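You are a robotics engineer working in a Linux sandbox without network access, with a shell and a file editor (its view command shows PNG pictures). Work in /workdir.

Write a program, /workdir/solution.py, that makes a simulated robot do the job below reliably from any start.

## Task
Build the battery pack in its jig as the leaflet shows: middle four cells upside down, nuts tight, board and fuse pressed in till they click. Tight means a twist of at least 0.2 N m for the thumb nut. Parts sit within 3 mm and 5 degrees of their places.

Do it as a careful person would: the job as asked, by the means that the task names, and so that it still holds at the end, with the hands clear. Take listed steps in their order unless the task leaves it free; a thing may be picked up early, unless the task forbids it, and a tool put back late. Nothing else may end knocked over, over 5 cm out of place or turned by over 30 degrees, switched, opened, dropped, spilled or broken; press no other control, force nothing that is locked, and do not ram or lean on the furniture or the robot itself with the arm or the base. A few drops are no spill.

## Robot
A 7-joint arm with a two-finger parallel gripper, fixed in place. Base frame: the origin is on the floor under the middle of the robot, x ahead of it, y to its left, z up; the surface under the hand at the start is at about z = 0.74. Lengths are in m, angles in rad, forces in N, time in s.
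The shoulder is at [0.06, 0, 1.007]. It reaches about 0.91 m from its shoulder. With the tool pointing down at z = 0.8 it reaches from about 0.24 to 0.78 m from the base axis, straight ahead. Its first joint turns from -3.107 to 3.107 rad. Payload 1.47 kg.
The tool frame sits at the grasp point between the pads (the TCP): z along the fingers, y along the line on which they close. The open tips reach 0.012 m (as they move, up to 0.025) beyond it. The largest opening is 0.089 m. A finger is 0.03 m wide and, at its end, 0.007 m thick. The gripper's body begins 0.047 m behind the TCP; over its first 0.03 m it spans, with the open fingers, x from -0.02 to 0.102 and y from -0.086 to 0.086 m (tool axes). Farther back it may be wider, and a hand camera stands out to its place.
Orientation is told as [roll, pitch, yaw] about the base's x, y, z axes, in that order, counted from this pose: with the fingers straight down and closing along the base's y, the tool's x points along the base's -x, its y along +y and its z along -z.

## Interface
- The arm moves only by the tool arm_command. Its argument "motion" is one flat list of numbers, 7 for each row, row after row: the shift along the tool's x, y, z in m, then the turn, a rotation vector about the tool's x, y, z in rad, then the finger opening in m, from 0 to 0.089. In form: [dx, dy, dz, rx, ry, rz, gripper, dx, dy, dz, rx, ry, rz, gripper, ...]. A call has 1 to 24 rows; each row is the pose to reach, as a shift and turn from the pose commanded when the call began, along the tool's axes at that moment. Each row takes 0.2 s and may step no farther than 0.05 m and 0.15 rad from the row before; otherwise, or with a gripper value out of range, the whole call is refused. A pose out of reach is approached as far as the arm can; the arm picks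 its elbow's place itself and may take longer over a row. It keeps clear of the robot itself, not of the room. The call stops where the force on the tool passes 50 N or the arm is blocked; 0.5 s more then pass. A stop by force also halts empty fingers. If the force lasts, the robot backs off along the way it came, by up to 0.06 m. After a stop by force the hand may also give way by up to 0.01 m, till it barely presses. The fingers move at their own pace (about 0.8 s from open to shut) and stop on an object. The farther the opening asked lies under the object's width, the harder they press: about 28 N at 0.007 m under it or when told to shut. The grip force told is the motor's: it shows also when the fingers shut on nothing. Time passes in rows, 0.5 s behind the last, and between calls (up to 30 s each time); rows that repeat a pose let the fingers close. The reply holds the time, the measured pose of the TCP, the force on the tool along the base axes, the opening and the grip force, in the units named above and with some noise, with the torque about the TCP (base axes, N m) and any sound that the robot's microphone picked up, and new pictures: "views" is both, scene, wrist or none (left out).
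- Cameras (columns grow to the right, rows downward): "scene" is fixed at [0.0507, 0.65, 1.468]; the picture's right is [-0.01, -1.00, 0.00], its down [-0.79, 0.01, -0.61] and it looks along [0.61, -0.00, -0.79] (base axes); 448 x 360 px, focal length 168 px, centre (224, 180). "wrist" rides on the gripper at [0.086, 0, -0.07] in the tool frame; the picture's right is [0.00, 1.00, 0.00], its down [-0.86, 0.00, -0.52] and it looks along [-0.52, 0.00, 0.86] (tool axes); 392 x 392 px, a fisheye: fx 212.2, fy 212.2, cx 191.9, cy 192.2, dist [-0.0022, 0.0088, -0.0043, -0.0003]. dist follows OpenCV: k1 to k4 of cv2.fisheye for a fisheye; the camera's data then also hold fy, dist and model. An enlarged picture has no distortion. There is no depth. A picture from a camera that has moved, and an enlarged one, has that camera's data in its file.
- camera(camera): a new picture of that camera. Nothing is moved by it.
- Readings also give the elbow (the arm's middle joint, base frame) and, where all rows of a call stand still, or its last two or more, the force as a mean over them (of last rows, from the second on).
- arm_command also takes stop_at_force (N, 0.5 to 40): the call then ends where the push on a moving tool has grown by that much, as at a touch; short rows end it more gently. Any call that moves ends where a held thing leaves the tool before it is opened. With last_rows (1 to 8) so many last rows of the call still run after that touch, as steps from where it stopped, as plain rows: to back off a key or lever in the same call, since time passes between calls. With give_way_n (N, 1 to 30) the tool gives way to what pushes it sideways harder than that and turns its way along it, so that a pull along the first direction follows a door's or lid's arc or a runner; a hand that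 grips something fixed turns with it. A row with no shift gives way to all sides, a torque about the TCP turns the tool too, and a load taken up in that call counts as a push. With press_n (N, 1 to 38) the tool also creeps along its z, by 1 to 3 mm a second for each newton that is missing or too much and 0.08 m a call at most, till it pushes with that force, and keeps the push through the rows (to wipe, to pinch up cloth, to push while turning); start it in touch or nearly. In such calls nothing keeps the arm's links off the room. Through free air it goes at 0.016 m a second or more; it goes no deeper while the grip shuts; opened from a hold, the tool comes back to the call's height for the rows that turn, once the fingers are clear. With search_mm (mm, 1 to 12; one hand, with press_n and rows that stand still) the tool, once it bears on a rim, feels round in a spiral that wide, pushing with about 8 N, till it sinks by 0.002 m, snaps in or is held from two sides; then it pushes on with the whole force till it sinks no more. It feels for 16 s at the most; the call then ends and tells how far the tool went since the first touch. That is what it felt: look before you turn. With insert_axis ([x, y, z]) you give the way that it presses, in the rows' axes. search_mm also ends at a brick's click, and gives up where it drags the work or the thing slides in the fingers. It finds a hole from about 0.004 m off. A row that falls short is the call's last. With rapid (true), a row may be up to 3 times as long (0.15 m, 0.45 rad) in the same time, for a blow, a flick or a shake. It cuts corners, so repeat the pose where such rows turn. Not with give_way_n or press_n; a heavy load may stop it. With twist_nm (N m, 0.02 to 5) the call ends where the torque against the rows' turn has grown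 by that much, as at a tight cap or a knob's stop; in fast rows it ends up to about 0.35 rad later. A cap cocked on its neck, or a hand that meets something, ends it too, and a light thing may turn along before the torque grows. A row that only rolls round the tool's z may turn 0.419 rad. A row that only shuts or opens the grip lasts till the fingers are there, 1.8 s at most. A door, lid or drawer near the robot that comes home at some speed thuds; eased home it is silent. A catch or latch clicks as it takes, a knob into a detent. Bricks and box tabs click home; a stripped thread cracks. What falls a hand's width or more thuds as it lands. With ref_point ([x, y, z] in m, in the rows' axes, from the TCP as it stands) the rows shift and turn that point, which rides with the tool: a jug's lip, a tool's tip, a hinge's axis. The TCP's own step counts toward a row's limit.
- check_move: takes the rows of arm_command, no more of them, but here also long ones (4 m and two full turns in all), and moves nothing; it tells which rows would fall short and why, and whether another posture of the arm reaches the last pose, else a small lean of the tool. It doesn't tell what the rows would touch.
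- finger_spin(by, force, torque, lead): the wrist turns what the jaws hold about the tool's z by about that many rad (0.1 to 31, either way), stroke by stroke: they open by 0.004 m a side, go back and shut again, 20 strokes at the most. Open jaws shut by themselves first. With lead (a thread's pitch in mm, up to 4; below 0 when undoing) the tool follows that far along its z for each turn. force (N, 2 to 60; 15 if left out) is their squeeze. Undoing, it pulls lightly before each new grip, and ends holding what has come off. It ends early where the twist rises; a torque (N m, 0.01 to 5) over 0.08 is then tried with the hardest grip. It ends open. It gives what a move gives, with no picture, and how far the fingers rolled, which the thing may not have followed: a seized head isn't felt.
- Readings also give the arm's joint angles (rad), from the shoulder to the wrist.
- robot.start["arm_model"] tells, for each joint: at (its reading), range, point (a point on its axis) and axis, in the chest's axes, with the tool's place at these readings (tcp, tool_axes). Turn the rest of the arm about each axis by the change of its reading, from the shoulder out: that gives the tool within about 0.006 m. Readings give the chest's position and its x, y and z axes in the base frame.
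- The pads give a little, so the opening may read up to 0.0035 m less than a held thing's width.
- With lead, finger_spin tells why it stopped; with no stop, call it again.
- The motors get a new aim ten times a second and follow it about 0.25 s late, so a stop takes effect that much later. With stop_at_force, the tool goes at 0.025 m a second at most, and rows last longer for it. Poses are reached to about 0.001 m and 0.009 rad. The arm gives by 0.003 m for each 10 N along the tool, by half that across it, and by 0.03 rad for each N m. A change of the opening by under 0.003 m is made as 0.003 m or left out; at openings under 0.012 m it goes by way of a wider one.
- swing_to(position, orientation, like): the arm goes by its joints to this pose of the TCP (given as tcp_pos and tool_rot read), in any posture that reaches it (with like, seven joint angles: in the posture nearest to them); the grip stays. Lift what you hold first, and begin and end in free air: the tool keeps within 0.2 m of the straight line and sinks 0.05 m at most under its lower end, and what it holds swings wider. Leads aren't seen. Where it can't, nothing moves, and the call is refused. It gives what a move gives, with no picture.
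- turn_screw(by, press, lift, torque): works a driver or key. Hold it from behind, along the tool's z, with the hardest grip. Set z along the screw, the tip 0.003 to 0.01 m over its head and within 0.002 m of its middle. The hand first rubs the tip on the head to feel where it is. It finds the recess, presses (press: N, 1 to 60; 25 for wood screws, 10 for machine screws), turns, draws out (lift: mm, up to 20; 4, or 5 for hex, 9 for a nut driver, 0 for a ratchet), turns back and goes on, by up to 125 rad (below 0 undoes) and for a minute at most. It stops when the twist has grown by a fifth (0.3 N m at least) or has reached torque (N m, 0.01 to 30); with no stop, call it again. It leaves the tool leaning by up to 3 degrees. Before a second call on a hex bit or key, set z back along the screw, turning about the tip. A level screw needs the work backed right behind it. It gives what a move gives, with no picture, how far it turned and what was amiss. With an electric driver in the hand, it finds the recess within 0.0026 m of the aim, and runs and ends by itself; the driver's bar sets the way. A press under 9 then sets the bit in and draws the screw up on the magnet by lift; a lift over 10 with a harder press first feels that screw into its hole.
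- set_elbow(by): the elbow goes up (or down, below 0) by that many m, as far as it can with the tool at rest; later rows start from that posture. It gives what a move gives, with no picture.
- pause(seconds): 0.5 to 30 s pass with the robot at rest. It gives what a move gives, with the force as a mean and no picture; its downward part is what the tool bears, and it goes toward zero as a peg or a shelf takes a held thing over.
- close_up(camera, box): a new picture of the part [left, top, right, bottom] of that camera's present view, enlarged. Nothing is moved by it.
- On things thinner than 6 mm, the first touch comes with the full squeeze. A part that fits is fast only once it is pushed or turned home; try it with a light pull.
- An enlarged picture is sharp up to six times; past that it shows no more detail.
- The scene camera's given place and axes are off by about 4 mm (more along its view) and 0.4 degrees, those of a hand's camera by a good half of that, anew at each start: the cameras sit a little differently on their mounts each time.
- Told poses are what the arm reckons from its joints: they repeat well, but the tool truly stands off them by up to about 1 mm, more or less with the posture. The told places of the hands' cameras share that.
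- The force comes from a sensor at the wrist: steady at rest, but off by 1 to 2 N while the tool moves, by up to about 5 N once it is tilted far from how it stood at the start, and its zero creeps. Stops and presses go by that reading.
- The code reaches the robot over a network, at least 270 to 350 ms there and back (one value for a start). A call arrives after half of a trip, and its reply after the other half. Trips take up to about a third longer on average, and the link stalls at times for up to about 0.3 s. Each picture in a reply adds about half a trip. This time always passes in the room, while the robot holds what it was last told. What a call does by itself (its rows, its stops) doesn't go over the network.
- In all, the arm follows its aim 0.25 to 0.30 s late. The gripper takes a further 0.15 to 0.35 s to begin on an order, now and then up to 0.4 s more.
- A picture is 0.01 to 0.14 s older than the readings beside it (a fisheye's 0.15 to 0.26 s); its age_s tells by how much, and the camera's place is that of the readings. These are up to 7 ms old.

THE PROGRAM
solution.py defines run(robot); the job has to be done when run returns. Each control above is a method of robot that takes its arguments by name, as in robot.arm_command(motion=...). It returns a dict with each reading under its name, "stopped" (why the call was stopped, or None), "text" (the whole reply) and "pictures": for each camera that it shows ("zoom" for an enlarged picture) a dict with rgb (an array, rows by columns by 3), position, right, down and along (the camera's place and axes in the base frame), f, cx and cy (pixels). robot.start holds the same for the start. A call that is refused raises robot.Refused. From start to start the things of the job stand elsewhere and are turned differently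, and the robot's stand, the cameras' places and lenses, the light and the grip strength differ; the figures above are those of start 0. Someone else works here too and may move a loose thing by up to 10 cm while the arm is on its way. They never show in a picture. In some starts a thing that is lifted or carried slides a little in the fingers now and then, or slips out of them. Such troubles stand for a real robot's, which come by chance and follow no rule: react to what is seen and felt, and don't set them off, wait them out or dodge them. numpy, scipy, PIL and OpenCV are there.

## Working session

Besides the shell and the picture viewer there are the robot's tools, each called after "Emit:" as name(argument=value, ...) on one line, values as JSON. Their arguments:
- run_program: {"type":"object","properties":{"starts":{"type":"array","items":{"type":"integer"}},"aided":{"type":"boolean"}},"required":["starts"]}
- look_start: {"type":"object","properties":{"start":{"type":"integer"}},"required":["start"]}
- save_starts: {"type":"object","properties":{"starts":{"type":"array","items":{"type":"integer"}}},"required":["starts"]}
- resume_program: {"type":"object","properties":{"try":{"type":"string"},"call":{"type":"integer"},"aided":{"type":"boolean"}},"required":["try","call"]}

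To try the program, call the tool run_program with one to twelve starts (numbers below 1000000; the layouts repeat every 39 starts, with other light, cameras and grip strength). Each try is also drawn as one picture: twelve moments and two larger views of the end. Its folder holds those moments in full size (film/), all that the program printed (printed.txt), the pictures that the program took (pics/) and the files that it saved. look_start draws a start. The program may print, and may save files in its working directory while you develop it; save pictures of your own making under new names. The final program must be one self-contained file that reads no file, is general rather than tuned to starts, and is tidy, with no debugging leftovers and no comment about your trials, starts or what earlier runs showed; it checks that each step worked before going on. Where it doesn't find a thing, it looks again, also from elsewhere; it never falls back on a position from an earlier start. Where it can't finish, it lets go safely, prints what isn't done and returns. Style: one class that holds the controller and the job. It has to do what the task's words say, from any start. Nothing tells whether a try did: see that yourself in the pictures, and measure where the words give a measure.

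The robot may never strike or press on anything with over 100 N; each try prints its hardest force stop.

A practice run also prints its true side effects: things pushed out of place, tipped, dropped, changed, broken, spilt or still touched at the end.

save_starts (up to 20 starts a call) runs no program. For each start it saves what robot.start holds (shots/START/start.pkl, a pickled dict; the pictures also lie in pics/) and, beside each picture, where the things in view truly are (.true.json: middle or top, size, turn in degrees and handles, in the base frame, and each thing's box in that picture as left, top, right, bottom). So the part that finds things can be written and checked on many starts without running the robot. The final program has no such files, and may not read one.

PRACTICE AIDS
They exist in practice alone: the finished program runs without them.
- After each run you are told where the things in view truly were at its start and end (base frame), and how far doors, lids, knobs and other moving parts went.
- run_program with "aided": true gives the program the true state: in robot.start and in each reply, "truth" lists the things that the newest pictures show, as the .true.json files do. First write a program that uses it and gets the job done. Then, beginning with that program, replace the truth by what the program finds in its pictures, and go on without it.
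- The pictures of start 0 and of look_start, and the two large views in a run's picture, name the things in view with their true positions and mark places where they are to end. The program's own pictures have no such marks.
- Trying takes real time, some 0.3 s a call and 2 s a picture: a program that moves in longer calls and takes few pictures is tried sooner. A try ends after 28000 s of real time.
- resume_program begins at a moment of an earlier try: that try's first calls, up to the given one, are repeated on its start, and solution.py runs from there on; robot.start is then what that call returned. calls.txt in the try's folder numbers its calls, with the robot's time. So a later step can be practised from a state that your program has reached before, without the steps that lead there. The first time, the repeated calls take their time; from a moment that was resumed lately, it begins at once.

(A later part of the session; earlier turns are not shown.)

```bash
cd /workdir; cat src/6_job.py
```

```text
    # ------------------------------------------------------------ handling

    def find(self, *parts):
        """The loose things of these kinds, the surest first; looks round if none is beyond doubt."""
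        for search in range(3):
            known = [thing for part in parts for thing in sorted(self.loose(part), key=lambda thing: -thing.score)]
            known.sort(key=lambda thing: thing.doubts)
            if known and known[0].doubts <= search + 1:
                return [thing for thing in known if thing.doubts == known[0].doubts]
            if search < 2:
                self.spread(OPEN)
                self.survey(wide=search > 0)
        self.lost = SimpleNamespace(part=parts[0], pose=self.jig.pose, doubts=0)
        raise RuntimeError(f"no {parts[0].name} is to be seen")

    def confirm(self, thing):
        """Makes sure from where the hand is that a thing lies where the map has it, and measures it."""
        self.look()
        if not any(other is thing for other in self.things):
            self.lost = thing
            raise RuntimeError(f"the {thing.part.name} isn't where it was")
        if not self.measure(thing):
            thing.doubts += 1
            self.lost = thing
            raise RuntimeError(f"the {thing.part.name} doesn't look like one from near by")

    def inspect(self, thing):
        """Goes to look at a thing from above."""
        self.spread(max(self.opening, AJAR))
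        self.travel(self.viewpoints(apply(thing.pose, thing.part.corners.mean(0)), 0.22)[0])
        self.confirm(thing)

    def hover(self, T, grasp, spare):
        """Goes to just over a grasp, with the fingers out of the camera's view if there is room for that."""
        tool = T @ grasp.tool
        self.spread(max(grasp.width + spare, AJAR if self.has_room(raised(tool, HOVER - 0.015), AJAR, 0) else 0))
        self.travel(raised(tool, HOVER))

    def take(self, thing, grasps):
        """Picks a thing up. Tells whether there was room for one of these grasps."""
        for looks in range(5):
            way = next(self.ways_to_take(thing, grasps), None)
            if way is None:
                return False
            tool = way[0] @ way[1].tool
            if looks and apart(self.aim, tool) < 0.015 and angle_between(self.aim, tool) < 0.3:
                self.seize(thing, *way)
                self.rise()
                return True
            self.hover(*way)
            self.confirm(thing)
        raise RuntimeError(f"the {thing.part.name} doesn't stay put")

    def seize(self, thing, T, grasp, spare):
        """Comes down on a thing at the pose T from just over it, grips it and lifts it a little."""
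        tool, self.opening = T @ grasp.tool, grasp.width + spare
        self.move(raised(tool, HOVER))
        stopped = self.feel(tool) > 0.002 and self.feel(tool, 3) > 0.002
        if not stopped:
            self.grip(grasp.width - 0.012)
        if stopped or self.is_empty(grasp) or self.gap > grasp.width + 0.003:
            self.shunned.append(tool)
            if not thing.in_pack:
                self.lost, thing.doubts = thing, max(thing.doubts, 1)
            self.grip(grasp.width + spare)
            self.move(raised(self.aim, HOVER))
            raise RuntimeError(f"the fingers didn't {'get down to' if stopped else 'close on'} the {thing.part.name}")
        centred = grasp.tool @ twist(-untwist(inv(self.tool) @ tool) * [1, 0, 1, 0, 1, 0])
        self.held, self.grasp = thing, SimpleNamespace(tool=centred, width=grasp.width)
        thing.in_pack, thing.doubts = False, 0
        self.move(raised(self.aim, 0.025), 0.008)

    def retake(self, thing, way):
        """Picks up a thing that has just been measured."""
        self.hover(*way)
        self.seize(thing, *way)
        self.rise()

    def let_go(self, spare=0.01):
        """Opens the fingers a little and draws them up off the thing."""
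        thing, self.held = self.held, None
        self.grip(self.grasp.width + spare)
        across = self.aim[:3, 1]
        self.move(pose(*0.02 * ([0, 0, 1] - across * across[2])) @ self.aim, 0.01)
        return thing

    def set_down(self, part, then=()):
        """Sets the held thing on a free spot of the mat as this part.

        There a grasp of then is to fit it, or else a rough one, with which it can be moved on.
        """
        for _ in range(4):
            T = next(chain(self.places_for(part, then), self.places_for(part, part.rough)), None)
            if T is None:
                break
            self.travel(raised(T @ self.grasp.tool, HOVER))
            self.look()
            self.check_hold()
            tool = self.just_over(T)
            if self.has_room(tool, self.grasp.width, 0.01) and self.has_berth(self.held, T, 0.009):
                self.move(raised(tool, 0.028))
                if self.feel(raised(tool, -0.005), 3, 0.002) < 0.01:
                    thing = self.let_go()
                    thing.part, thing.pose = part, T
                    return thing
                self.move(raised(tool, HOVER))
            self.avoided.append(T[:2, 3])
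        raise RuntimeError(f"there is no free spot for the {part.name}")

    def just_over(self, T):
        """The tool's pose that holds its load just over a pose on the mat, with the fingers clear of the mat."""
        tool = T @ self.grasp.tool
        return raised(tool, 0.002 + max(0, TABLE - apply(tool, hand_skin(self.grasp.width)[0])[:, 2].min()))

    def has_berth(self, thing, T, margin):
        """Whether a thing at this pose on the mat keeps this far from the others."""
        points = apply(raised(T, margin + MM), thing.part.skin)
        return self.room(points, thing) > margin and all(away_from(fuse, points) > margin
                                                         for fuse in self.loose(TUMBLED) if fuse is not thing)

    def places_for(self, part, then):
        """Poses on the mat with room to leave the held thing and to take it with the first grasp of then.

        The best come first: those from which a round thing can't roll far, and those with room to spare.
        """
        spots, cost = self.free_spots(np.abs(apply(part.rest, part.corners)[:, :2]).max(0).min() + 0.004)
        yaws, ways, margins = turns(24), turns(36), (0.012, 0.002)
        chances = np.sin(ways[:, None] - yaws) ** (0 if upright(part.rest) else 6) + 0.08
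        risk = self.roll_risk(spots, ways) @ (chances / chances.sum(0)) * (0.1 if part.symmetry else 1)
        turning = [angle_between(pose(yaw=yaw) @ part.rest @ self.grasp.tool, self.aim) for yaw in yaws]
        cost = (cost[:, None] + risk + 0.003 * np.array(turning))[..., None] + [0, 0.06]
        for spot, yaw, margin in zip(*np.unravel_index(cost.argsort(None), cost.shape)):
            T, margin = pose(*spots[spot], TABLE, yaws[yaw]) @ part.rest, margins[margin]
            if self.is_mat(apply(T, part.skin)) and self.has_berth(self.held, T, 0.01 + margin):
                ways = [(T @ grasp.tool, grasp.width) for grasp in then[:1]] + [(self.just_over(T), self.grasp.width)]
                if all(self.has_room(tool, width, SPARE + margin) and self.reaches(tool) for tool, width in ways):
                    yield T

    def is_mat(self, points):
        return self.mat[self.on_map(points[:, :2])].mean() > 0.9

    def tips_on(self, thing):
        """Poses of the shut fingertips on top of a thing, unless it is round."""
        for share, (middle, half, _) in product((0, 0.8, -0.8) if thing.part.symmetry else (), thing.part.solids):
            place = apply(thing.pose, middle + share * half * np.eye(3)[half.argmax()])
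            top = place + [0, 0, np.abs(thing.pose[2, :3]) @ half]
            for tilt, turn in product((0, 12, 25, 45), turns(4)):
                tool = fingertips_at(top, yaw_of(self.jig.pose) + turn, tilt)
                if self.has_room(raised(tool, 0.002), 0, 0):
                    yield tool

    def ways_to_shove(self, thing):
        """Poses and openings of the fingers behind or on a thing, and shifts after which the hand can take it."""
        points, on_top = apply(thing.pose, thing.part.skin), list(self.tips_on(thing))
        foot = np.r_[points[:, :2].mean(0), max(points[:, 2].min(), TABLE)]
        out = foot[:2] - self.arm.points[0, :2]
        walls = [wall for wall in self.things if wall is not thing and away_from(wall, points) < 0.03] + [thing]
        headings = [yaw_of(wall.pose) + turn for wall in walls for turn in turns(4)]
        headings += [np.arctan2(out[1], out[0]) + turn for turn in sorted(wrap(turns(24)), key=abs)]
        for length, heading in product(() if thing.part is CELL else (0.03, 0.07, 0.13, 0.2), headings):
            back, side = pose(yaw=heading)[:3, :2].T
            shifts = [pose(*-back * way) for way in np.linspace(0, length, 7)]
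            if not (all(self.has_berth(thing, shift @ thing.pose, -0.002) for shift in shifts[2:])
                    and self.is_mat(apply(shifts[-1], points))):
                continue
            behind = {tilt: ((points - foot) @ (back + [0, 0, 0.8 * np.tan(np.radians(tilt))])).max() + 0.005
                      for tilt in (10, 30, 45, 55)}
            rakes = ((fingertips_at(foot + side * aside * MM + back * behind[tilt], heading, tilt), RAKE)
                     for aside, tilt in product((0, 4, -4, 8, -8, 12, -12), behind))
            way = next(((tool, opening) for tool, opening in chain(product(on_top, [0]), rakes)
                        if all(self.has_room(raised(shift @ tool, 0.002), opening, 0, thing) for shift in shifts)
                        and self.reaches(tool) and self.reaches(shifts[-1] @ tool)), None)
            if way and any(self.ways_to_take(thing, thing.part.grasps + thing.part.rough, shifts[-1])):
                yield *way, shifts[-1]

    def shove(self, thing):
        """Rakes or drags a thing over the mat with the fingertips, to where the hand can take it."""
        way = next(self.ways_to_shove(thing), None)
        if way is None:
            self.move_neighbour(thing)
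            return
        tool, opening, shift = way
        self.spread(opening)
        self.travel(raised(tool, 0.025))
        if self.feel(raised(tool, -0.003), 3, 0.002) < 0.005:
            start = raised(self.aim, 0.002 if opening else -0.0025)
            self.follow([start, start])
            self.follow(self.line(start, shift @ start, 0.004), stop_at_force=8 if opening else 12)
            thing.pose = pose(*(self.tool - start)[:2, 3] * (0.85 if opening else 1)) @ thing.pose
        else:
            self.shunned.append(tool)
        self.move(self.aim @ pose(z=-0.03), 0.01)
        self.inspect(thing)

    def move_neighbour(self, thing):
        """Puts a loose thing aside without which this one could be taken or shoved."""
        points = apply(thing.pose, thing.part.skin)
        for other in sorted(self.things, key=lambda other: away_from(other, points)):
            if (other is not thing and self.is_loose(other) and other.part not in (*FIXED, TUMBLED)
                    and away_from(other, points) < 0.05):
                self.forget(other)
                helps = any(chain(self.ways_to_take(thing, thing.part.rough), self.ways_to_shove(thing)))
                self.things.append(other)
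                if helps and self.take(other, other.part.grasps + other.part.rough):
                    self.set_down(other.part, other.part.grasps)
                    return
        thing.doubts = max(thing.doubts, 1)
        raise RuntimeError(f"there is no room to take the {thing.part.name}")

    def topple(self, fuse):
        """Tips a fuse that stands on the mat over its face. Tells whether the fingertips had room for that."""
        for way, turn in product((fuse.pose[:2, 0], -fuse.pose[:2, 0]), turns(4)):
            tool = fingertips_at(np.r_[fuse.pose[:2, 3], TABLE + 0.009], yaw_of(fuse.pose) + turn)
            start, end, beyond = (pose(*way * length) @ tool for length in (-0.026, 0.002, 0.025))
            if self.reaches(start) and all(self.has_room(raised(T, -0.006), 0, 0) for T in (start, tool, beyond)):
                self.spread(0)
                self.travel(raised(start, 0.03))
                self.feel(start, 3)
                self.follow(self.line(self.aim, end, 0.004), stop_at_force=4)
                return True
        return False

    def lay_flat(self, fuse):
        """Sees to a fuse that doesn't lie flat on the mat: topples it, or else carries it to a free spot."""
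        axes = self.measure_tumbled(fuse)
        if axes is None:
            return
        if not (abs(axes[0, 2]) < 0.2 and fuse.pose[2, 3] < TABLE + 0.012 and self.topple(fuse)):
            heights = np.arange(-4, np.abs(axes[:, 2]) @ FUSE_BODY / MM - 3)
            grasps = (grasp for height, aside in product(heights, (0, 0.002, -0.002))
                      for axis, width in zip(axes, (5, 19)) if abs(axis[2]) < 0.65
                      for grasp in top_grasps(width, height, (0, 4, -4), leans=TILTS + FAR[:1], deep=4,
                                              frame=pose(yaw=np.arctan2(-axis[0], axis[1])) @ pose(y=aside)))
            way = next(self.ways_to_take(fuse, grasps), None)
            if way is None:
                raise RuntimeError("there is no room to take the fuse")
            self.avoided.append(fuse.pose[:2, 3])
            self.retake(fuse, way)
            self.set_down(TUMBLED, TO_TOPPLE)
        self.forget(fuse)
        self.move(raised(self.aim, HOVER))
        self.spread(AJAR)
        self.look()

    def put_aside(self, thing, then=()):
        """Moves a thing, with any grasp, to a free spot where a grasp of then fits it."""
        for tries in range(4):
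            if self.take(thing, thing.part.rough + thing.part.grasps):
                return self.set_down(thing.part, then)
            (self.shove if tries else self.inspect)(thing)
        raise RuntimeError(f"there is no room to take the {thing.part.name}")

    def retrieve(self, lost):
        """Looks for a thing that has slipped or looks odd. Where it has fallen onto others, it is set on the mat."""
        part = {CELL.name: LYING_CELL, NUT.name: NUT, TUMBLED.name: FUSE}.get(lost.part.name, lost.part)
        for place in [lost.pose] + [big.pose for big in self.things if big.part in (JIG, TRAY, REST)]:
            thing = self.find_perched(part, place[:3, 3])
            if thing:
                grasps = sorted(thing.part.rough + thing.part.grasps,
                                key=lambda grasp: round(8 * (thing.pose @ grasp.tool)[2, 2]))
                way = next(self.ways_to_take(thing, grasps), None)
                if way:
                    self.retake(thing, way)
                    self.set_down(thing.part)
            if thing or lost.doubts or not self.is_missing(part):
                return

    def rider_on(self, carrier):
        """A loose thing that lies on this one, if there is any."""
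        middle, half, _ = carrier.part.solids[0]
< truncated lines 272-362 >
...hold():
                raise RuntimeError(f"the {self.held.part.name} doesn't sit in the fingers as it should")

    def insert(self, target, depth, within=0.00035):
        """Lowers the held part to a pose, where it could be stopped at depth over it by a rim.

        Where it is stopped, it is tried a little to each side. Gives the pose that the part is to have.
        """
        name, (target, drop) = self.held.part.name, self.way_in(target)
        self.hold_over(target, depth + 0.008)
        goal, slack = raised(target @ self.grasp.tool, drop), min(0.003, max(depth / 2, 0.002))
        self.settle(raised(goal, depth + 0.006 - drop), within)
        goal = raised(self.aim, goal[2, 3] - self.aim[2, 3])
        for x, y in PROBES:
            tried = pose(*self.jig.pose[:3, :3] @ [x * MM, y * MM, 0]) @ goal
            if x or y:
                over = raised(tried, self.tool[2, 3] - goal[2, 3] + 0.005)
                self.follow([raised(self.aim, 0.005), over])
            short = self.feel(tried, 5, 0.003 if depth > 0.01 else 0.0015)
            print('   insert', name, 'drop', drop, 'probe', x, y, 'short', round(short, 4))  #DBG
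            if short < slack or not self.bears(short - slack, 8):
                return target
        self.move(raised(goal, depth + 0.01), 0.008)
        raise RuntimeError(f"the {name} doesn't go in")

    def plug(self, seat):
        """Pushes the held fuse into its socket, lined up with it by sight. Gives its pose there.

        As the small grip may slip before the fuse clicks, it is pushed only till the springs hold it.
        """
        seat = self.way_in(seat, 0.004)[0]
        self.hold_over(seat, 0.0145)
        for aside in (0, 0.8, -0.8):
            seen = self.find_socket(seat) @ pose(aside * MM)
            goal = seen @ self.grasp.tool
            self.settle(raised(goal, 0.0095), 0.0003)
            print('   plug', aside, 'settled', (apply(inv(seen), self.held.pose[:3, 3]) / MM).round(2))  #DBG
            height = 0.003 + self.feel(raised(self.aim, -0.0065), 3, 0.0015)
            for force in range(12, 31, 3):
                self.push(force, height - 0.002, goal)
                height = self.tool[2, 3] - goal[2, 3]
                print('   plug', force, (apply(inv(seen), self.held.pose[:3, 3]) / MM).round(2), ((self.force - self.idle) @ seen[:3, :3]).round(1), self.clicked)  #DBG
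                if self.clicked or not 0.002 < height < 0.006:
                    break
            self.push(6)
            print('   plug eased', (apply(inv(seen), self.held.pose[:3, 3]) / MM).round(2), ((self.force - self.idle) @ seen[:3, :3]).round(1), self.clicked)  #DBG
            if self.clicked:
                return seat
            if height < 0.006 and self.check_hold() and self.held.pose[2, 3] < seen[2, 3] + 0.004:
                return raised(seat, 0.003)
            self.follow([raised(self.aim, 0.005)])
            self.move(raised(goal, 0.0145))
            if height < 0.006:
                raise RuntimeError("the fuse has slid in the fingers")
        raise RuntimeError("the fuse doesn't go in")

    def leave(self, target):
        """Lets go of a part in the pack. Tells whether it then sits at its place."""
        thing = self.let_go(0.006)
        thing.pose, thing.in_pack, self.opening = target, True, max(self.opening, AJAR)
        self.move(raised(self.aim, 0.04))
        return self.sits(thing, target)

    def put_in(self, target, depth, within=0.00035):
        """Puts the held part at its place; where it comes to lie askew, it takes it and tries again."""
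        thing = self.held
        for _ in range(3):
            seat = self.insert(target, depth, within)
            if self.leave(seat) or self.sits_as_seen_from_above(thing, seat):
                return
            if thing.score < SEEN:
                self.forget(thing)
                self.lost = thing
                break
            way = next(self.ways_to_take(thing, [self.grasp] + thing.part.grasps), None)
            if way is None:
                break
            self.retake(thing, way)
        raise RuntimeError(f"the {thing.part.name} doesn't sit at its place")

    def press_home(self):
        """Pushes harder and harder till a click is heard; then takes the load off."""
        start = self.tool
        for force in (12, 23, 34, 45):
            self.push(force, over=start)
            print('   push', force, self.tool[:3, 3], self.force, self.clicked)  #DBG
            if self.clicked:
                break
        self.push(0)

    def press_on(self, part, seat):
        """Presses a part home with the fingertips. Tells whether they met it where it should be."""
        top = max((middle + [0, 0, half[2]] for middle, half, _ in part.solids), key=lambda point: point[2])
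        tools = [fingertips_at(apply(seat, top), yaw_of(seat) + turn) for turn in turns(4)]
        tool = next((tool for tool in tools if self.reaches(tool)), tools[0])
        self.spread(0)
        self.travel(raised(tool, 0.02))
        met = 0.002 < self.feel(raised(tool, -0.004), 3, 0.002) < 0.012
        print('   fingertips', round((self.tool - tool)[2, 3], 4))  #DBG
        if met:
            self.press_home()
        self.move(raised(self.aim, 0.03))
        self.grip(AJAR)
        self.move(raised(self.aim, 0.03))
        return met

    def click_home(self, thing, seat):
        """Makes sure that a part in the pack has clicked and sits; if not, it is pressed home."""
        seat = min(self.equals(thing.part, seat), key=lambda T: angle_between(T, thing.pose))
        left = thing.pose
        if self.clicked and self.is_seated(thing, seat):
            return
        if thing.score < SEEN:
            self.sits_as_seen_from_above(thing, left)
        if thing.score < SEEN or not self.press_on(thing.part, seat):
            self.forget(thing)
            self.lost = thing
            raise RuntimeError(f"the {thing.part.name} hasn't stayed in its place")
        if not (self.clicked and self.is_seated(thing, seat)):
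            raise RuntimeError(f"the {thing.part.name} hasn't clicked home")

    # ------------------------------------------------------------ the steps

    def get_ready(self):
        self.find_jig()
        self.calibrate()
        self.survey()
        if self.is_missing(LYING_CELL):
            self.survey(wide=True)
        self.build([("making room", self.clear_round_jig)])

    def clear_round_jig(self):
        """Moves a strip away from the jig where the pack, once it has grown, would be in the hand's way."""
        for thing in self.loose(LONG_STRIP) + self.loose(SHORT_STRIP):
            with self.kept_free(self.jig.pose):
                cramped = not any(self.ways_to_take(thing, thing.part.grasps))
            if cramped and not thing.doubts and self.take(thing, thing.part.grasps + thing.part.rough):
                with self.kept_free(self.jig.pose):
                    self.set_down(thing.part, thing.part.grasps)

    def next_cell(self, grasps):
        """A cell to go on with: one that lies, else one that doesn't stand in the tray's holes, else any."""
        cells = sorted(self.find(CELL, LYING_CELL), key=lambda cell: (
            cell.part is CELL, abs(cell.pose[2, 3] - TABLE - 0.004) < 0.002, apart(cell.pose, self.jig.pose)))
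        handy = (cell for cell in cells if cell.part is cells[0].part
                 and any(self.ways_to_take(cell, grasps if cell.part is CELL else cell.part.rough)))
        return next(handy, cells[0])

    def set_cell(self, x, y):
        """Sets a cell in. One that goes upside down is first laid down and then taken by its other end."""
        turned = abs(x) < 25
        cell = self.next_cell(TO_LAY if turned else CELL.grasps)
        if cell.part is CELL and turned:
            self.fetch(cell, TO_LAY + PLUS_END)
            self.set_down(LYING_CELL, MINUS_END)
        if cell.part is LYING_CELL:
            self.fetch(cell, MINUS_END if turned else PLUS_END)
        else:
            self.fetch(cell, CELL.grasps)
        self.put_in(self.seat(x, y, 6) @ (UPSIDE_DOWN if turned else np.eye(4)), 0.07, 0.001)

    def set_part(self, part, x, z, depth, base=None):
        self.fetch(self.find(part)[0], part.grasps)
        self.put_in(self.seat(x, 0, z, base), depth)

    def upright_nut(self):
        """A nut that stands on its hub; one that doesn't is turned over, by a quarter at a time."""
        nut = self.find(NUT)[0]
        for _ in range(5):
            self.inspect(nut)
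            if nut.part is NUT:
                return nut
            turned = NUT if nut.part is NUT_ON_EDGE else NUT_ON_EDGE
            self.fetch(nut, nut.part.grasps)
            self.set_down(turned, turned.grasps)
        raise RuntimeError("a nut doesn't come to stand on its hub")

    def set_nut(self, x):
        """Starts a nut on its stud, if there is none yet, and runs it down till it is tight."""
        seat = self.seat(x, 0, 83)
        nut = self.placed(NUT, seat)
        if nut:
            way = next(self.ways_to_take(nut, NUT.grasps), None)
            if way is None:
                raise RuntimeError("there is no room for the fingers round a nut")
            self.spread(way[1].width + way[2])
            self.travel(raised(way[0] @ way[1].tool, 0.02))
            self.feel(way[0] @ way[1].tool)
        else:
            self.fetch(self.upright_nut(), NUT.grasps)
            self.insert(raised(seat, 0.0065), 0.0035)
            if self.tool[2, 2] > -np.cos(0.04):
                raise RuntimeError("the nut has tilted in the fingers")
            self.follow([self.aim @ pose(yaw=0.3 * k) for k in range(1, 8)], press_n=5, twist_nm=0.15)
            nut, self.held = self.held, None
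            nut.in_pack = True
        tight = self.tighten(nut, seat)
        self.opening = AJAR
        self.move(raised(self.aim, HOVER), 0.015)
        if not (tight and self.sits(nut, seat)):
            raise RuntimeError("a nut isn't tight on the lid")

    def tighten(self, nut, seat):
        """Turns the nut between the fingers till it is tight. Tells whether it came tight."""
        axis, home = self.tool[:2, 3], (seat @ NUT.grasps[0].tool)[2, 3]
        for _ in range(6):
            reply = self.call("finger_spin", by=31, lead=1.0, torque=TIGHT)
            self.aim, self.opening = self.tool, self.gap
            nut.pose = raised(seat, max(0, self.tool[2, 3] - home))
            if self.gap < 0.028:
                self.forget(nut)
                break
            slipped_at = re.search(r"about ([\d.]+) N m", reply["stopped"] or "")
            if "rose to the torque" in (reply["stopped"] or "") or (slipped_at and float(slipped_at[1]) > 0.75 * TIGHT):
                return True
            if self.tool[2, 3] < home - 0.002:
                break
            self.settle(tool_pose(*axis, self.tool[2, 3], heading_of(self.tool)), 0.0006)
        return False

    def set_board(self):
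        """Presses the board in. It clicks only in line with the lid; if it hasn't, it is put in anew."""
        lid, board = self.placed(LID), self.placed(BOARD)
        if not board:
            self.fetch(self.find(BOARD)[0], BOARD.grasps)
        elif not self.clicked:
            self.sits_as_seen_from_above(lid, lid.pose)
            self.take(board, BOARD.grasps)
        seat = self.seat(12.5, 0, 83.3, LID)
        if self.held:
            self.clicked = False
            seat = raised(self.insert(raised(seat, 0.004), 0.009), -0.004)
            self.press_home()
            self.leave(seat)
        self.click_home(self.placed(BOARD), seat)

    def flat_fuse(self):
        """The fuse, once it lies flat on the mat."""
        for _ in range(6):
            fuse = self.find(FUSE, TUMBLED)[0]
            if fuse.part is FUSE and not fuse.doubts and fuse.pose[2, 3] < TABLE + 0.006:
                return fuse
            self.lay_flat(fuse)
        raise RuntimeError("the fuse doesn't come to lie flat")

    def set_fuse(self):
        seat = self.seat(16, 0, 91.6, BOARD)
        if not self.placed(FUSE):
            self.fetch(self.flat_fuse(), FUSE.grasps)
            self.clicked = False
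            self.leave(self.plug(seat))
        self.click_home(self.placed(FUSE), seat)

    def steps(self):
        return [("finding the jig and the parts", self.get_ready),
                *[(f"cell {k + 1}", self.set_cell, x, y) for k, (x, y) in enumerate(POCKETS)],
                ("upper cell holder", self.set_part, UPPER, 0, 64, 0.030),
                ("long strip", self.set_part, LONG_STRIP, -25.4, 76, 0.003, UPPER),
                ("short strip", self.set_part, SHORT_STRIP, 50.4, 76, 0.003, UPPER),
                ("lid", self.set_part, LID, 0, 78, 0.019),
                ("first nut", self.set_nut, STUDS[0]),
                ("second nut", self.set_nut, STUDS[1]),
                ("tightening the first nut again", self.set_nut, STUDS[0]),
                ("circuit board", self.set_board),
                ("fuse", self.set_fuse)]

    def recover(self):
        """Frees the hand after a step went wrong, and looks at what is there."""
        if not self.held and self.opening < self.gap - 0.002:
            self.grip(self.gap + 0.008)
        self.rise()
        if self.held:
            self.check_hold()
            self.set_down(self.held.part)
            self.rise()
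        self.spread(OPEN)
        self.look()
        lost, self.lost = self.lost, None
        if lost or (self.jig and self.is_missing(LYING_CELL)):
            self.retrieve(lost or SimpleNamespace(part=CELL, pose=self.jig.pose, doubts=0))

    def give_up(self):
        """Lets go safely: on a free spot, or else on whatever lies below."""
        with suppress(RuntimeError):
            self.recover()
        with suppress(RuntimeError):
            if self.held:
                self.feel(raised(self.aim, TABLE - self.body(self.aim)[:, 2].min()), 3)
                self.let_go()

    def build(self, steps):
        """Does the steps in their order. Gives the names of those that aren't done."""
        for done, (name, step, *arguments) in enumerate(steps):
            for attempt in range(ATTEMPTS):
                if attempt % 4 == 0:
                    self.shunned.clear()
                try:
                    if attempt:
                        self.recover()
                    step(*arguments)
                    break
                except (RuntimeError, ValueError) as trouble:
                    print(f"{name}: {trouble}")
            else:
                self.give_up()
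                return [name for name, *_ in steps[done:]]
        return []

    def work(self):
        undone = self.build(self.steps())
        with suppress(RuntimeError):
            self.rise()
            self.move(raised(self.aim, HOVER))
        print("Not done: " + ", ".join(undone) if undone else "The pack is built.")


def run(robot):
    PackBuilder(robot).work()
```

```bash
cd /workdir; sed -n 268,366p src/6_job.py; cat dev/off.py; cat dev/t_hold.py; cat dev/plist.py; cat src/9_dev.py
```

```text
    def rider_on(self, carrier):
        """A loose thing that lies on this one, if there is any."""
        middle, half, _ = carrier.part.solids[0]
        for thing in sorted(self.things, key=lambda thing: thing.doubts):
            aside = np.abs(apply(inv(carrier.pose), thing.pose[:3, 3]) - middle) - half
            if (self.is_loose(thing) and thing.part not in (*FIXED, carrier.part) and thing.doubts < 2
                    and thing.pose[2, 3] > carrier.pose[2, 3] + 0.003 and aside[:2].max() < 0.005):
                return thing
        return None

    def tip_out(self, holder, rider):
        """Carries the upper holder level to a free spot, tips a thing out of it there and sets it down elsewhere."""
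        self.pick_up(holder, TO_TIP[int(apply(inv(holder.pose), rider.pose[:3, 3])[0] < 0)])
        self.things = [thing for thing in self.things if thing is holder or apart(thing.pose, rider.pose) > 0.02]
        spots, cost = self.free_spots(0.06)
        spots = spots[np.argsort(cost + 0.1 * norm(spots - self.aim[:2, 3], axis=1))]
        for spot, turn in product(spots, sorted(wrap(turns(12)), key=abs)):
            heading = heading_of(self.aim) + turn
            tipping = [tool_pose(*spot, TABLE + 0.14, heading, tilt) for tilt in range(50, -71, -8)]
            way = self.line(self.aim, raised(tipping[0], 0.02), 0.015) + tipping
            if self.is_smooth(tipping[::-1]) and self.is_smooth(way) and self.is_clear(way, 0.008):
                self.follow(way + tipping[::-1])
                with self.kept_free(pose(*spot, TABLE, heading)):
                    self.set_down(UPPER, UPPER.grasps)
                return

    def unload(self, carrier):
        """Clears a part of what lies on it."""
        for _ in range(5):
            self.inspect(carrier)
            rider = self.rider_on(carrier)
            if rider is None:
                return
            try:
                (self.lay_flat if rider.part in (FUSE, TUMBLED) else self.put_aside)(rider)
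            except RuntimeError:
                if carrier.part is UPPER and self.rider_on(carrier) is rider:
                    self.tip_out(carrier, rider)
                raise

    def pick_up(self, thing, grasps):
        """Takes a thing with one of these grasps; where none fits, it first moves it to a free spot."""
        if not self.take(thing, grasps):
            self.put_aside(thing, grasps)
            if not self.take(thing, grasps):
                raise RuntimeError(f"there is no room to take the {thing.part.name}")

    def fetch(self, thing, grasps):
        if thing.part in CARRIERS:
            self.unload(thing)
        self.pick_up(thing, grasps)

    # ------------------------------------------------------------ putting parts into the pack

    def placed(self, part, near=None):
        """The thing of this kind that is in the pack (near a pose), if there is one."""
        return next((thing for thing in self.things if thing.part is part and thing.in_pack
                     and (near is None or apart(thing.pose, near) < 0.01)), None)

    def seat(self, x, y, z, base=None):
        """A pose over the jig (mm), in line with a part that is in the pack, if one is given."""
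        T = self.placed(base).pose if base else self.jig.pose
        return pose(*T[:2, 3], self.jig.pose[2, 3], yaw_of(T)) @ pose(x * MM, y * MM, z * MM)

    def way_in(self, target, most=0.02):
        """The pose of the held part in the pack, and how far over it, under most, the fingers have to let go."""
        ways = []
        for T in self.equals(self.held.part, target):
            tool = T @ self.grasp.tool
            if self.reaches(tool):
                drop = next((drop for drop in np.arange(0, most, MM)
                             if self.has_room(raised(tool, drop), self.grasp.width, 0.006)), None)
                if drop is not None:
                    ways.append((drop + 0.001 * abs(posture(self.arm, tool)[6]), len(ways), T, drop))
        if not ways:
            raise RuntimeError(f"there is no way to put the {self.held.part.name} in")
        return min(ways)[2:]

    def bears(self, way, force):
        """Presses with this force at most, and takes the load off. Tells whether the tool sank by less than way."""
        level = self.tool[2, 3] - way
        self.push(force, way + MM)
        borne = self.tool[2, 3] > level
        self.push(0)
        return borne

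    def hold_over(self, target, height):
        """Brings the held part to this height over a pose, as it is seen to sit in the fingers."""
        for looks in range(3):
            hover = raised(target @ self.grasp.tool, height)
            if looks and norm(hover[:3, 3] - self.aim[:3, 3]) < 0.003 and angle_between(hover, self.aim) < 0.03:
                break
            self.travel(hover)
            if not self.check_hold():
                raise RuntimeError(f"the {self.held.part.name} doesn't sit in the fingers as it should")

    def insert(self, target, depth, within=0.00035):
        """Lowers the held part to a pose, where it could be stopped at depth over it by a rim.
import sys,pickle,time,glob,re; sys.path.insert(0,'/workdir/dev')
import lib
from lib import *
from show import grid as mont, load, pic_of
np.set_printoptions(suppress=True,linewidth=200,precision=3)
from show import rundir
class Fake:
    Refused=KeyError
    def __init__(s,start): s.start=start
def builder(run):
    st=int(run.split('start')[-1])%39%20
    start=pickle.load(open('/workdir/shots/%d/start.pkl'%st,'rb'))
    b=PackBuilder(Fake(start)); b.debug=lambda *a,**k:None; b.trace_=lambda tag,t:print('   ',tag,t.part.name,round(t.score,2),t.pose[:3,3].round(3))
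    return b
def planimg(plan):
    cols={0:(0,0,0),MAT:(60,130,90),GREY:(200,200,200),DARK:(50,50,50),RED:(255,0,0),ORANGE:(255,140,0),YELLOW:(255,255,0),BLUE:(0,0,255),TEAL:(0,220,220),OTHER:(255,0,255)}
    im=np.zeros(plan.shape+(3,),np.uint8)
    for k,c in cols.items(): im[plan==k]=c
    return im[::-1,::-1].copy()

import zlib
PARTS={p.name:p for p in SOUGHT}
def state(run,k):
    run=rundir(run)
    b=builder(run); first,n,st=pickle.loads(zlib.decompress(open('%s/state%02d.bin'%(run,k),'rb').read()))
    vars(b).update(st)
    b.things=[SimpleNamespace(**{'doubts':0,'eyes':[np.zeros(3),np.ones(3)],**t,'part':PARTS[t['part']]}) for t in st['things']]
    b.jig,b.held=(None if st[a] is None else b.things[st[a]] for a in ('jig','held'))
    return b
def mapimg(b,s=800):
    im=np.zeros((900,900,3),np.uint8)+40
    px=lambda p:(int(700-p[1]*s),int(780-p[0]*s))
    for p in np.argwhere(b.mat)*MAP_STEP-MAP_REACH: cv2.circle(im,px(p),2,(50,110,80),-1)
    for t in b.things:
        cv2.polylines(im,[cv2.convexHull(np.array([px(p) for p in apply(t.pose,t.part.corners)]))],True,(255,255,255))
        if t.part is not CELL: cv2.putText(im,t.part.name[:6],px(t.pose[:3,3]),0,0.4,(255,255,0))
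    for r in (0.33,0.62): cv2.circle(im,px((0.06,0)),int(r*s),(120,120,255))
    return im,px

def fits(run):
    f=open(rundir(run)+'/fits.pkl','rb'); out=[]
    while True:
        try: out.append(pickle.load(f))
        except EOFError: return out
def fitview(run,e):
    "view and thing of a recorded fit"
    pic=load(pic_of(rundir(run))[e['n']]); view=make_view(pic,e['camera'])
    things=[SimpleNamespace(part=PARTS[p],pose=T,own=o) for p,T,o in e['things']]
    view.blockers=[(None,e['tool'],hand_solids(e['gap']))]+[(t,t.pose,t.part.solids) for t in things]
    return view,next(t for t in things if t.own)

def perch(path):
    data,part,near,truth,things=pickle.loads(zlib.decompress(open(path,'rb').read()))
    un=lambda t:None if t is None else SimpleNamespace(**{'eyes':[np.zeros(3),np.ones(3)]*(t['part']!='lying cell'),**t,'part':PARTS[t['part']]})
    views=[SimpleNamespace(**dict(v,image=v['image'].astype(np.float32)/255,blockers=[(un(t),T,s) for t,T,s in v['blockers']])) for v in data]
    return views,PARTS[part],near,(truth['things'] if isinstance(truth,dict) else truth),[un(t) for t in things]
def crops(views,point,poses=(),part=None,half=45):
    ims=[]
    for v in views:
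        u=project(v,np.array(point)).astype(int); im=cv2.resize((v.image*255).astype(np.uint8),None,fx=4,fy=4,interpolation=cv2.INTER_CUBIC)
        for T in poses:
            l,n,f=trace(v,SimpleNamespace(part=part),T,0.0005)
            for p in project(v,apply(T,l)): cv2.circle(im,(int(p[0]*4+2),int(p[1]*4+2)),1,(255,0,255),-1)
        im=np.pad(im,((400,400),(400,400),(0,0)))
        ims.append(im[400+4*(u[1]-half):400+4*(u[1]+half),400+4*(u[0]-half):400+4*(u[0]+half)])
    return ims
from off import *
for run,n in (('59.63',120),('55.62',457),('47.22',603)):
    e=next(e for e in fits(run) if e['n']==n and e['tag']=='hold')
    view,th=fitview(run,e)
    b=builder(rundir(run)); b.tool,b.gap,b.held=e['tool'],e['gap'],th; th.pose=e['before']; b.grasp=SimpleNamespace(width=0.056)
    b.debug=lambda tag,v,t,T,s,f:print(run,t.part.name,round(s,2),untwist(inv(e['before'])@T).round(4))
    view.blockers=[(t,e['before'] if t is th else T,s) for t,T,s in view.blockers]
    t=time.time(); print(b.check_hold(view),'%.1fs'%(time.time()-t))
import sys; sys.path.insert(0,'/workdir/dev')
from show import *
run=rundir(sys.argv[1]); d=pic_of(run); t={int(l.split()[0]):l.split()[1] for l in open(run+'/calls.txt')}
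for n in sorted(d):
    if int(sys.argv[2])<=n<=int(sys.argv[3]):
        p=json.load(open(d[n][:-4]+'.json')); print(n,t.get(n),d[n].split('/')[-1][-8:-4],np.round(p['position'],3),end=' | ')


# ================================================================ DEV HARNESS
import pickle, base64, zlib, time, traceback
np.set_printoptions(suppress=True, linewidth=200, precision=4)
RESUME = None
LAST = None
HOOK = None
SKIP = ()
PARTS = {p.name: p for p in SOUGHT}


import builtins
DBG = []
def print(*a, **k):
    s = ' '.join(map(str, a))
    if not DBG: DBG.append(open('dbg.txt', 'w'))
    DBG[0].write(s + '\n'); DBG[0].flush()
    if not s.startswith((' ', '== step', 'mount')): builtins.print(f'[{NOW[0].n if NOW else 0}]', s[:200])
NOW = []


class Proxy:
    def __init__(s, robot, n=0):
        s.r, s.n, s.t, s.truth = robot, n, 0, None
        s.start, s.Refused = robot.start, robot.Refused; NOW.append(s)
        s.log = open('log.txt', 'w'); s.tf = open('truth.pkl', 'wb')

    def __getattr__(s, name):
        def f(**kw):
            try:
                r = getattr(s.r, name)(**kw)
            except s.Refused as e:
                print('  REFUSED', s.n, name, str(e)[:200]); raise
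            s.n += 1
            s.t = r.get('t', s.t)
            if r.get('truth') and r.get('pictures'): s.truth = r['truth']; pickle.dump((s.n, s.truth), s.tf); s.tf.flush()
            o = {k: v for k, v in kw.items() if k != 'motion'}
            if 'motion' in kw: o['rows'] = len(kw['motion']) // 7; o['last'] = np.round(kw['motion'][-7:], 4).tolist()
            if name == 'swing_to': o = {k: np.round(v, 3).tolist() for k, v in o.items()}
            keys = {k: v for k, v in r.items() if k not in ('text', 'pictures', 'truth', 'elbow', 'chest position', 'chest axes', 'ft_torque') and not k.startswith('joints allow') and v is not None}
            s.log.write(f'{s.n} {name} {o} -> {keys}\n'); s.log.flush()
            extra = {k: (v[:75] if k == 'stopped' else v) for k, v in keys.items() if not k.startswith('stopped in') and k not in ('t', 'tcp_pos', 'tool_rot', 'contact_force', 'finger_gap', 'gripper_force', 'joint angles', 'mean force', 'stops so far')}
            if extra and 'tcp_pos' in r and not (len(extra) == 1 and 'changed by as much' in str(r.get('stopped'))): print(f'  [{s.n}] {name}', r['tcp_pos'], 'F', r['contact_force'], 'gap', r['finger_gap'], str(extra)[:330])
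            return r
        return f


def debug(self, tag, view, thing, T, share, frame=None):
    P = self.robot
    d = untwist(inv(frame if frame is not None else pose(*thing.pose[:3, 3])) @ T @ inv(thing.pose) @ (frame if frame is not None else pose(*thing.pose[:3, 3])))
    msg = f'  [{P.n}] {tag} {thing.part.name} share {share:.2f} change {(d[:3] * 1000).round(1)} {np.degrees(d[3:]).round(1)}'
    mid = apply(T, thing.part.corners.mean(0))
    msg += f' at {mid.round(4)}'
    truth = P.truth['things'] if isinstance(P.truth, dict) else P.truth
    if truth:
        best = min(truth, key=lambda t: norm(np.array(t.get('centre', [9, 9, 9])) - mid))
        e = mid - best.get('centre', [9, 9, 9])
        if norm(e) < 0.03: msg += f" | vs {best['name'][:12]} {(e * 1000).round(1)} tilt {best.get('tilt')}"
    FULL.write(msg + '\n'); FULL.flush()
    if share < 0.6 or tag == 'jig' or (tag == 'sits' and thing.part.symmetry) or np.abs(d[:3]).max() > (0.002 if tag != 'measure' else 0.006): print(msg)
    im = cv2.resize((view.image[..., ::-1] * 255).astype(np.uint8), None, fx=2, fy=2, interpolation=cv2.INTER_CUBIC)
    local, normals, found = trace(view, thing, T, 0.0005)
    if len(local):
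        miss = misses(view, T, local, normals)[0]
        for (u, v), ok in zip(project(view, apply(T, local)), found & (np.abs(miss) < 0.6 + view.f[0] / 1000)):
            cv2.circle(im, (int(u * 2 + 1), int(v * 2 + 1)), 1, (255, 0, 255) if ok else (0, 255, 255), -1)
    cv2.imwrite(f'd{P.n:04d}_{tag}_{len(glob_(P.n, tag))}.jpg', im)
    pickle.dump(dict(camera=view.camera, part=thing.part.name, T=T, before=thing.pose, tool=self.tool, gap=self.gap, n=P.n, tag=tag,
                     things=[(t.part.name, t.pose, t is thing) for t in self.things]), FITS); FITS.flush()


def glob_(n, tag):
    import glob
    return glob.glob(f'd{n:04d}_{tag}_*.jpg')


def trace_(self, tag, thing):
    self.robot.log.write(f'# {tag} {thing.part.name} {thing.score:.2f} {thing.pose[:3, 3].round(3)} {np.degrees(yaw_of(thing.pose)):.0f}\n')


def dump(self, views, part, near, fits):
    P = self.robot; near = pose(*near)
    for T, share in sorted(fits, key=lambda r: -r[1])[:1]: print('   perched', P.n, part.name, round(share, 2), apply(T, part.corners.mean(0)).round(3), T[:3, 2].round(2))
    pack = lambda t: None if t is None else dict(vars(t), part=t.part.name)
    data = [dict(vars(v), image=(v.image * 255).astype(np.uint8), blockers=[(pack(t), T, s) for t, T, s in v.blockers]) for v in views]
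    open(f'perch{P.n:04d}.bin', 'wb').write(zlib.compress(pickle.dumps((data, part.name, near, P.truth, [pack(t) for t in self.things]))))


PackBuilder.debug, PackBuilder.trace_, PackBuilder.dump = debug, trace_, dump


def save(b, k):
    st = {a: v for a, v in vars(b).items() if a not in ('robot', 'things', 'jig', 'held', 'lost')}
    st['things'] = [dict(vars(t), part=t.part.name) for t in b.things]
    st['jig'] = next((i for i, t in enumerate(b.things) if t is b.jig), None)
    st['held'] = next((i for i, t in enumerate(b.things) if t is b.held), None)
    st['lens'] = dict(b.lens, rgb=np.zeros_like(b.lens['rgb']))
    open(f'state{k:02d}.bin', 'wb').write(zlib.compress(pickle.dumps((k, b.robot.n, st))))


def run(robot):
    global FITS, FULL
    FULL = open('fits.txt', 'w')
    FITS = open('fits.pkl', 'wb')
    first = 0
    if RESUME:
        first, n, st = pickle.loads(zlib.decompress(base64.b64decode(RESUME)))
        b = PackBuilder.__new__(PackBuilder)
        vars(b).update(st)
        b.robot = Proxy(robot, n)
        b.things = [SimpleNamespace(**{'doubts': 0, 'eyes': [np.zeros(3), np.ones(3)], **t, 'part': PARTS[t['part']]}) for t in st['things']]
        b.jig, b.held = (None if st[a] is None else b.things[st[a]] for a in ('jig', 'held'))
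        vars(b).setdefault('avoided', []); vars(b).setdefault('bias', np.zeros(3)); vars(b)['lost'] = None; vars(b).setdefault('clicked', False); vars(b).setdefault('force', np.zeros(3))
    else:
        b = PackBuilder(Proxy(robot))
    if HOOK:
        return HOOK(b)
    steps = b.steps()
    for k in range(first, len(steps) if LAST is None else LAST + 1):
        if k in SKIP: continue
        save(b, k)
        print(f'== step {k} {steps[k][0]} call {b.robot.n} t {b.robot.t} cpu {time.process_time():.0f}')
        if b.build(steps[k:k + 1]):
            break
    else:
        save(b, k + 1)
    with suppress(RuntimeError): b.rise()
    print(f'== end call {b.robot.n} t {b.robot.t} cpu {time.process_time():.0f}')
    for t in b.things:
        if not t.in_pack: print('   map', t.part.name, round(t.score, 2), t.pose[:3, 3].round(3), round(np.degrees(yaw_of(t.pose)))) if LAST == 0 and (t.part is not CELL or t.pose[2, 3] < 0.742) else 0
    print('   cells', len(b.loose(CELL)))
```

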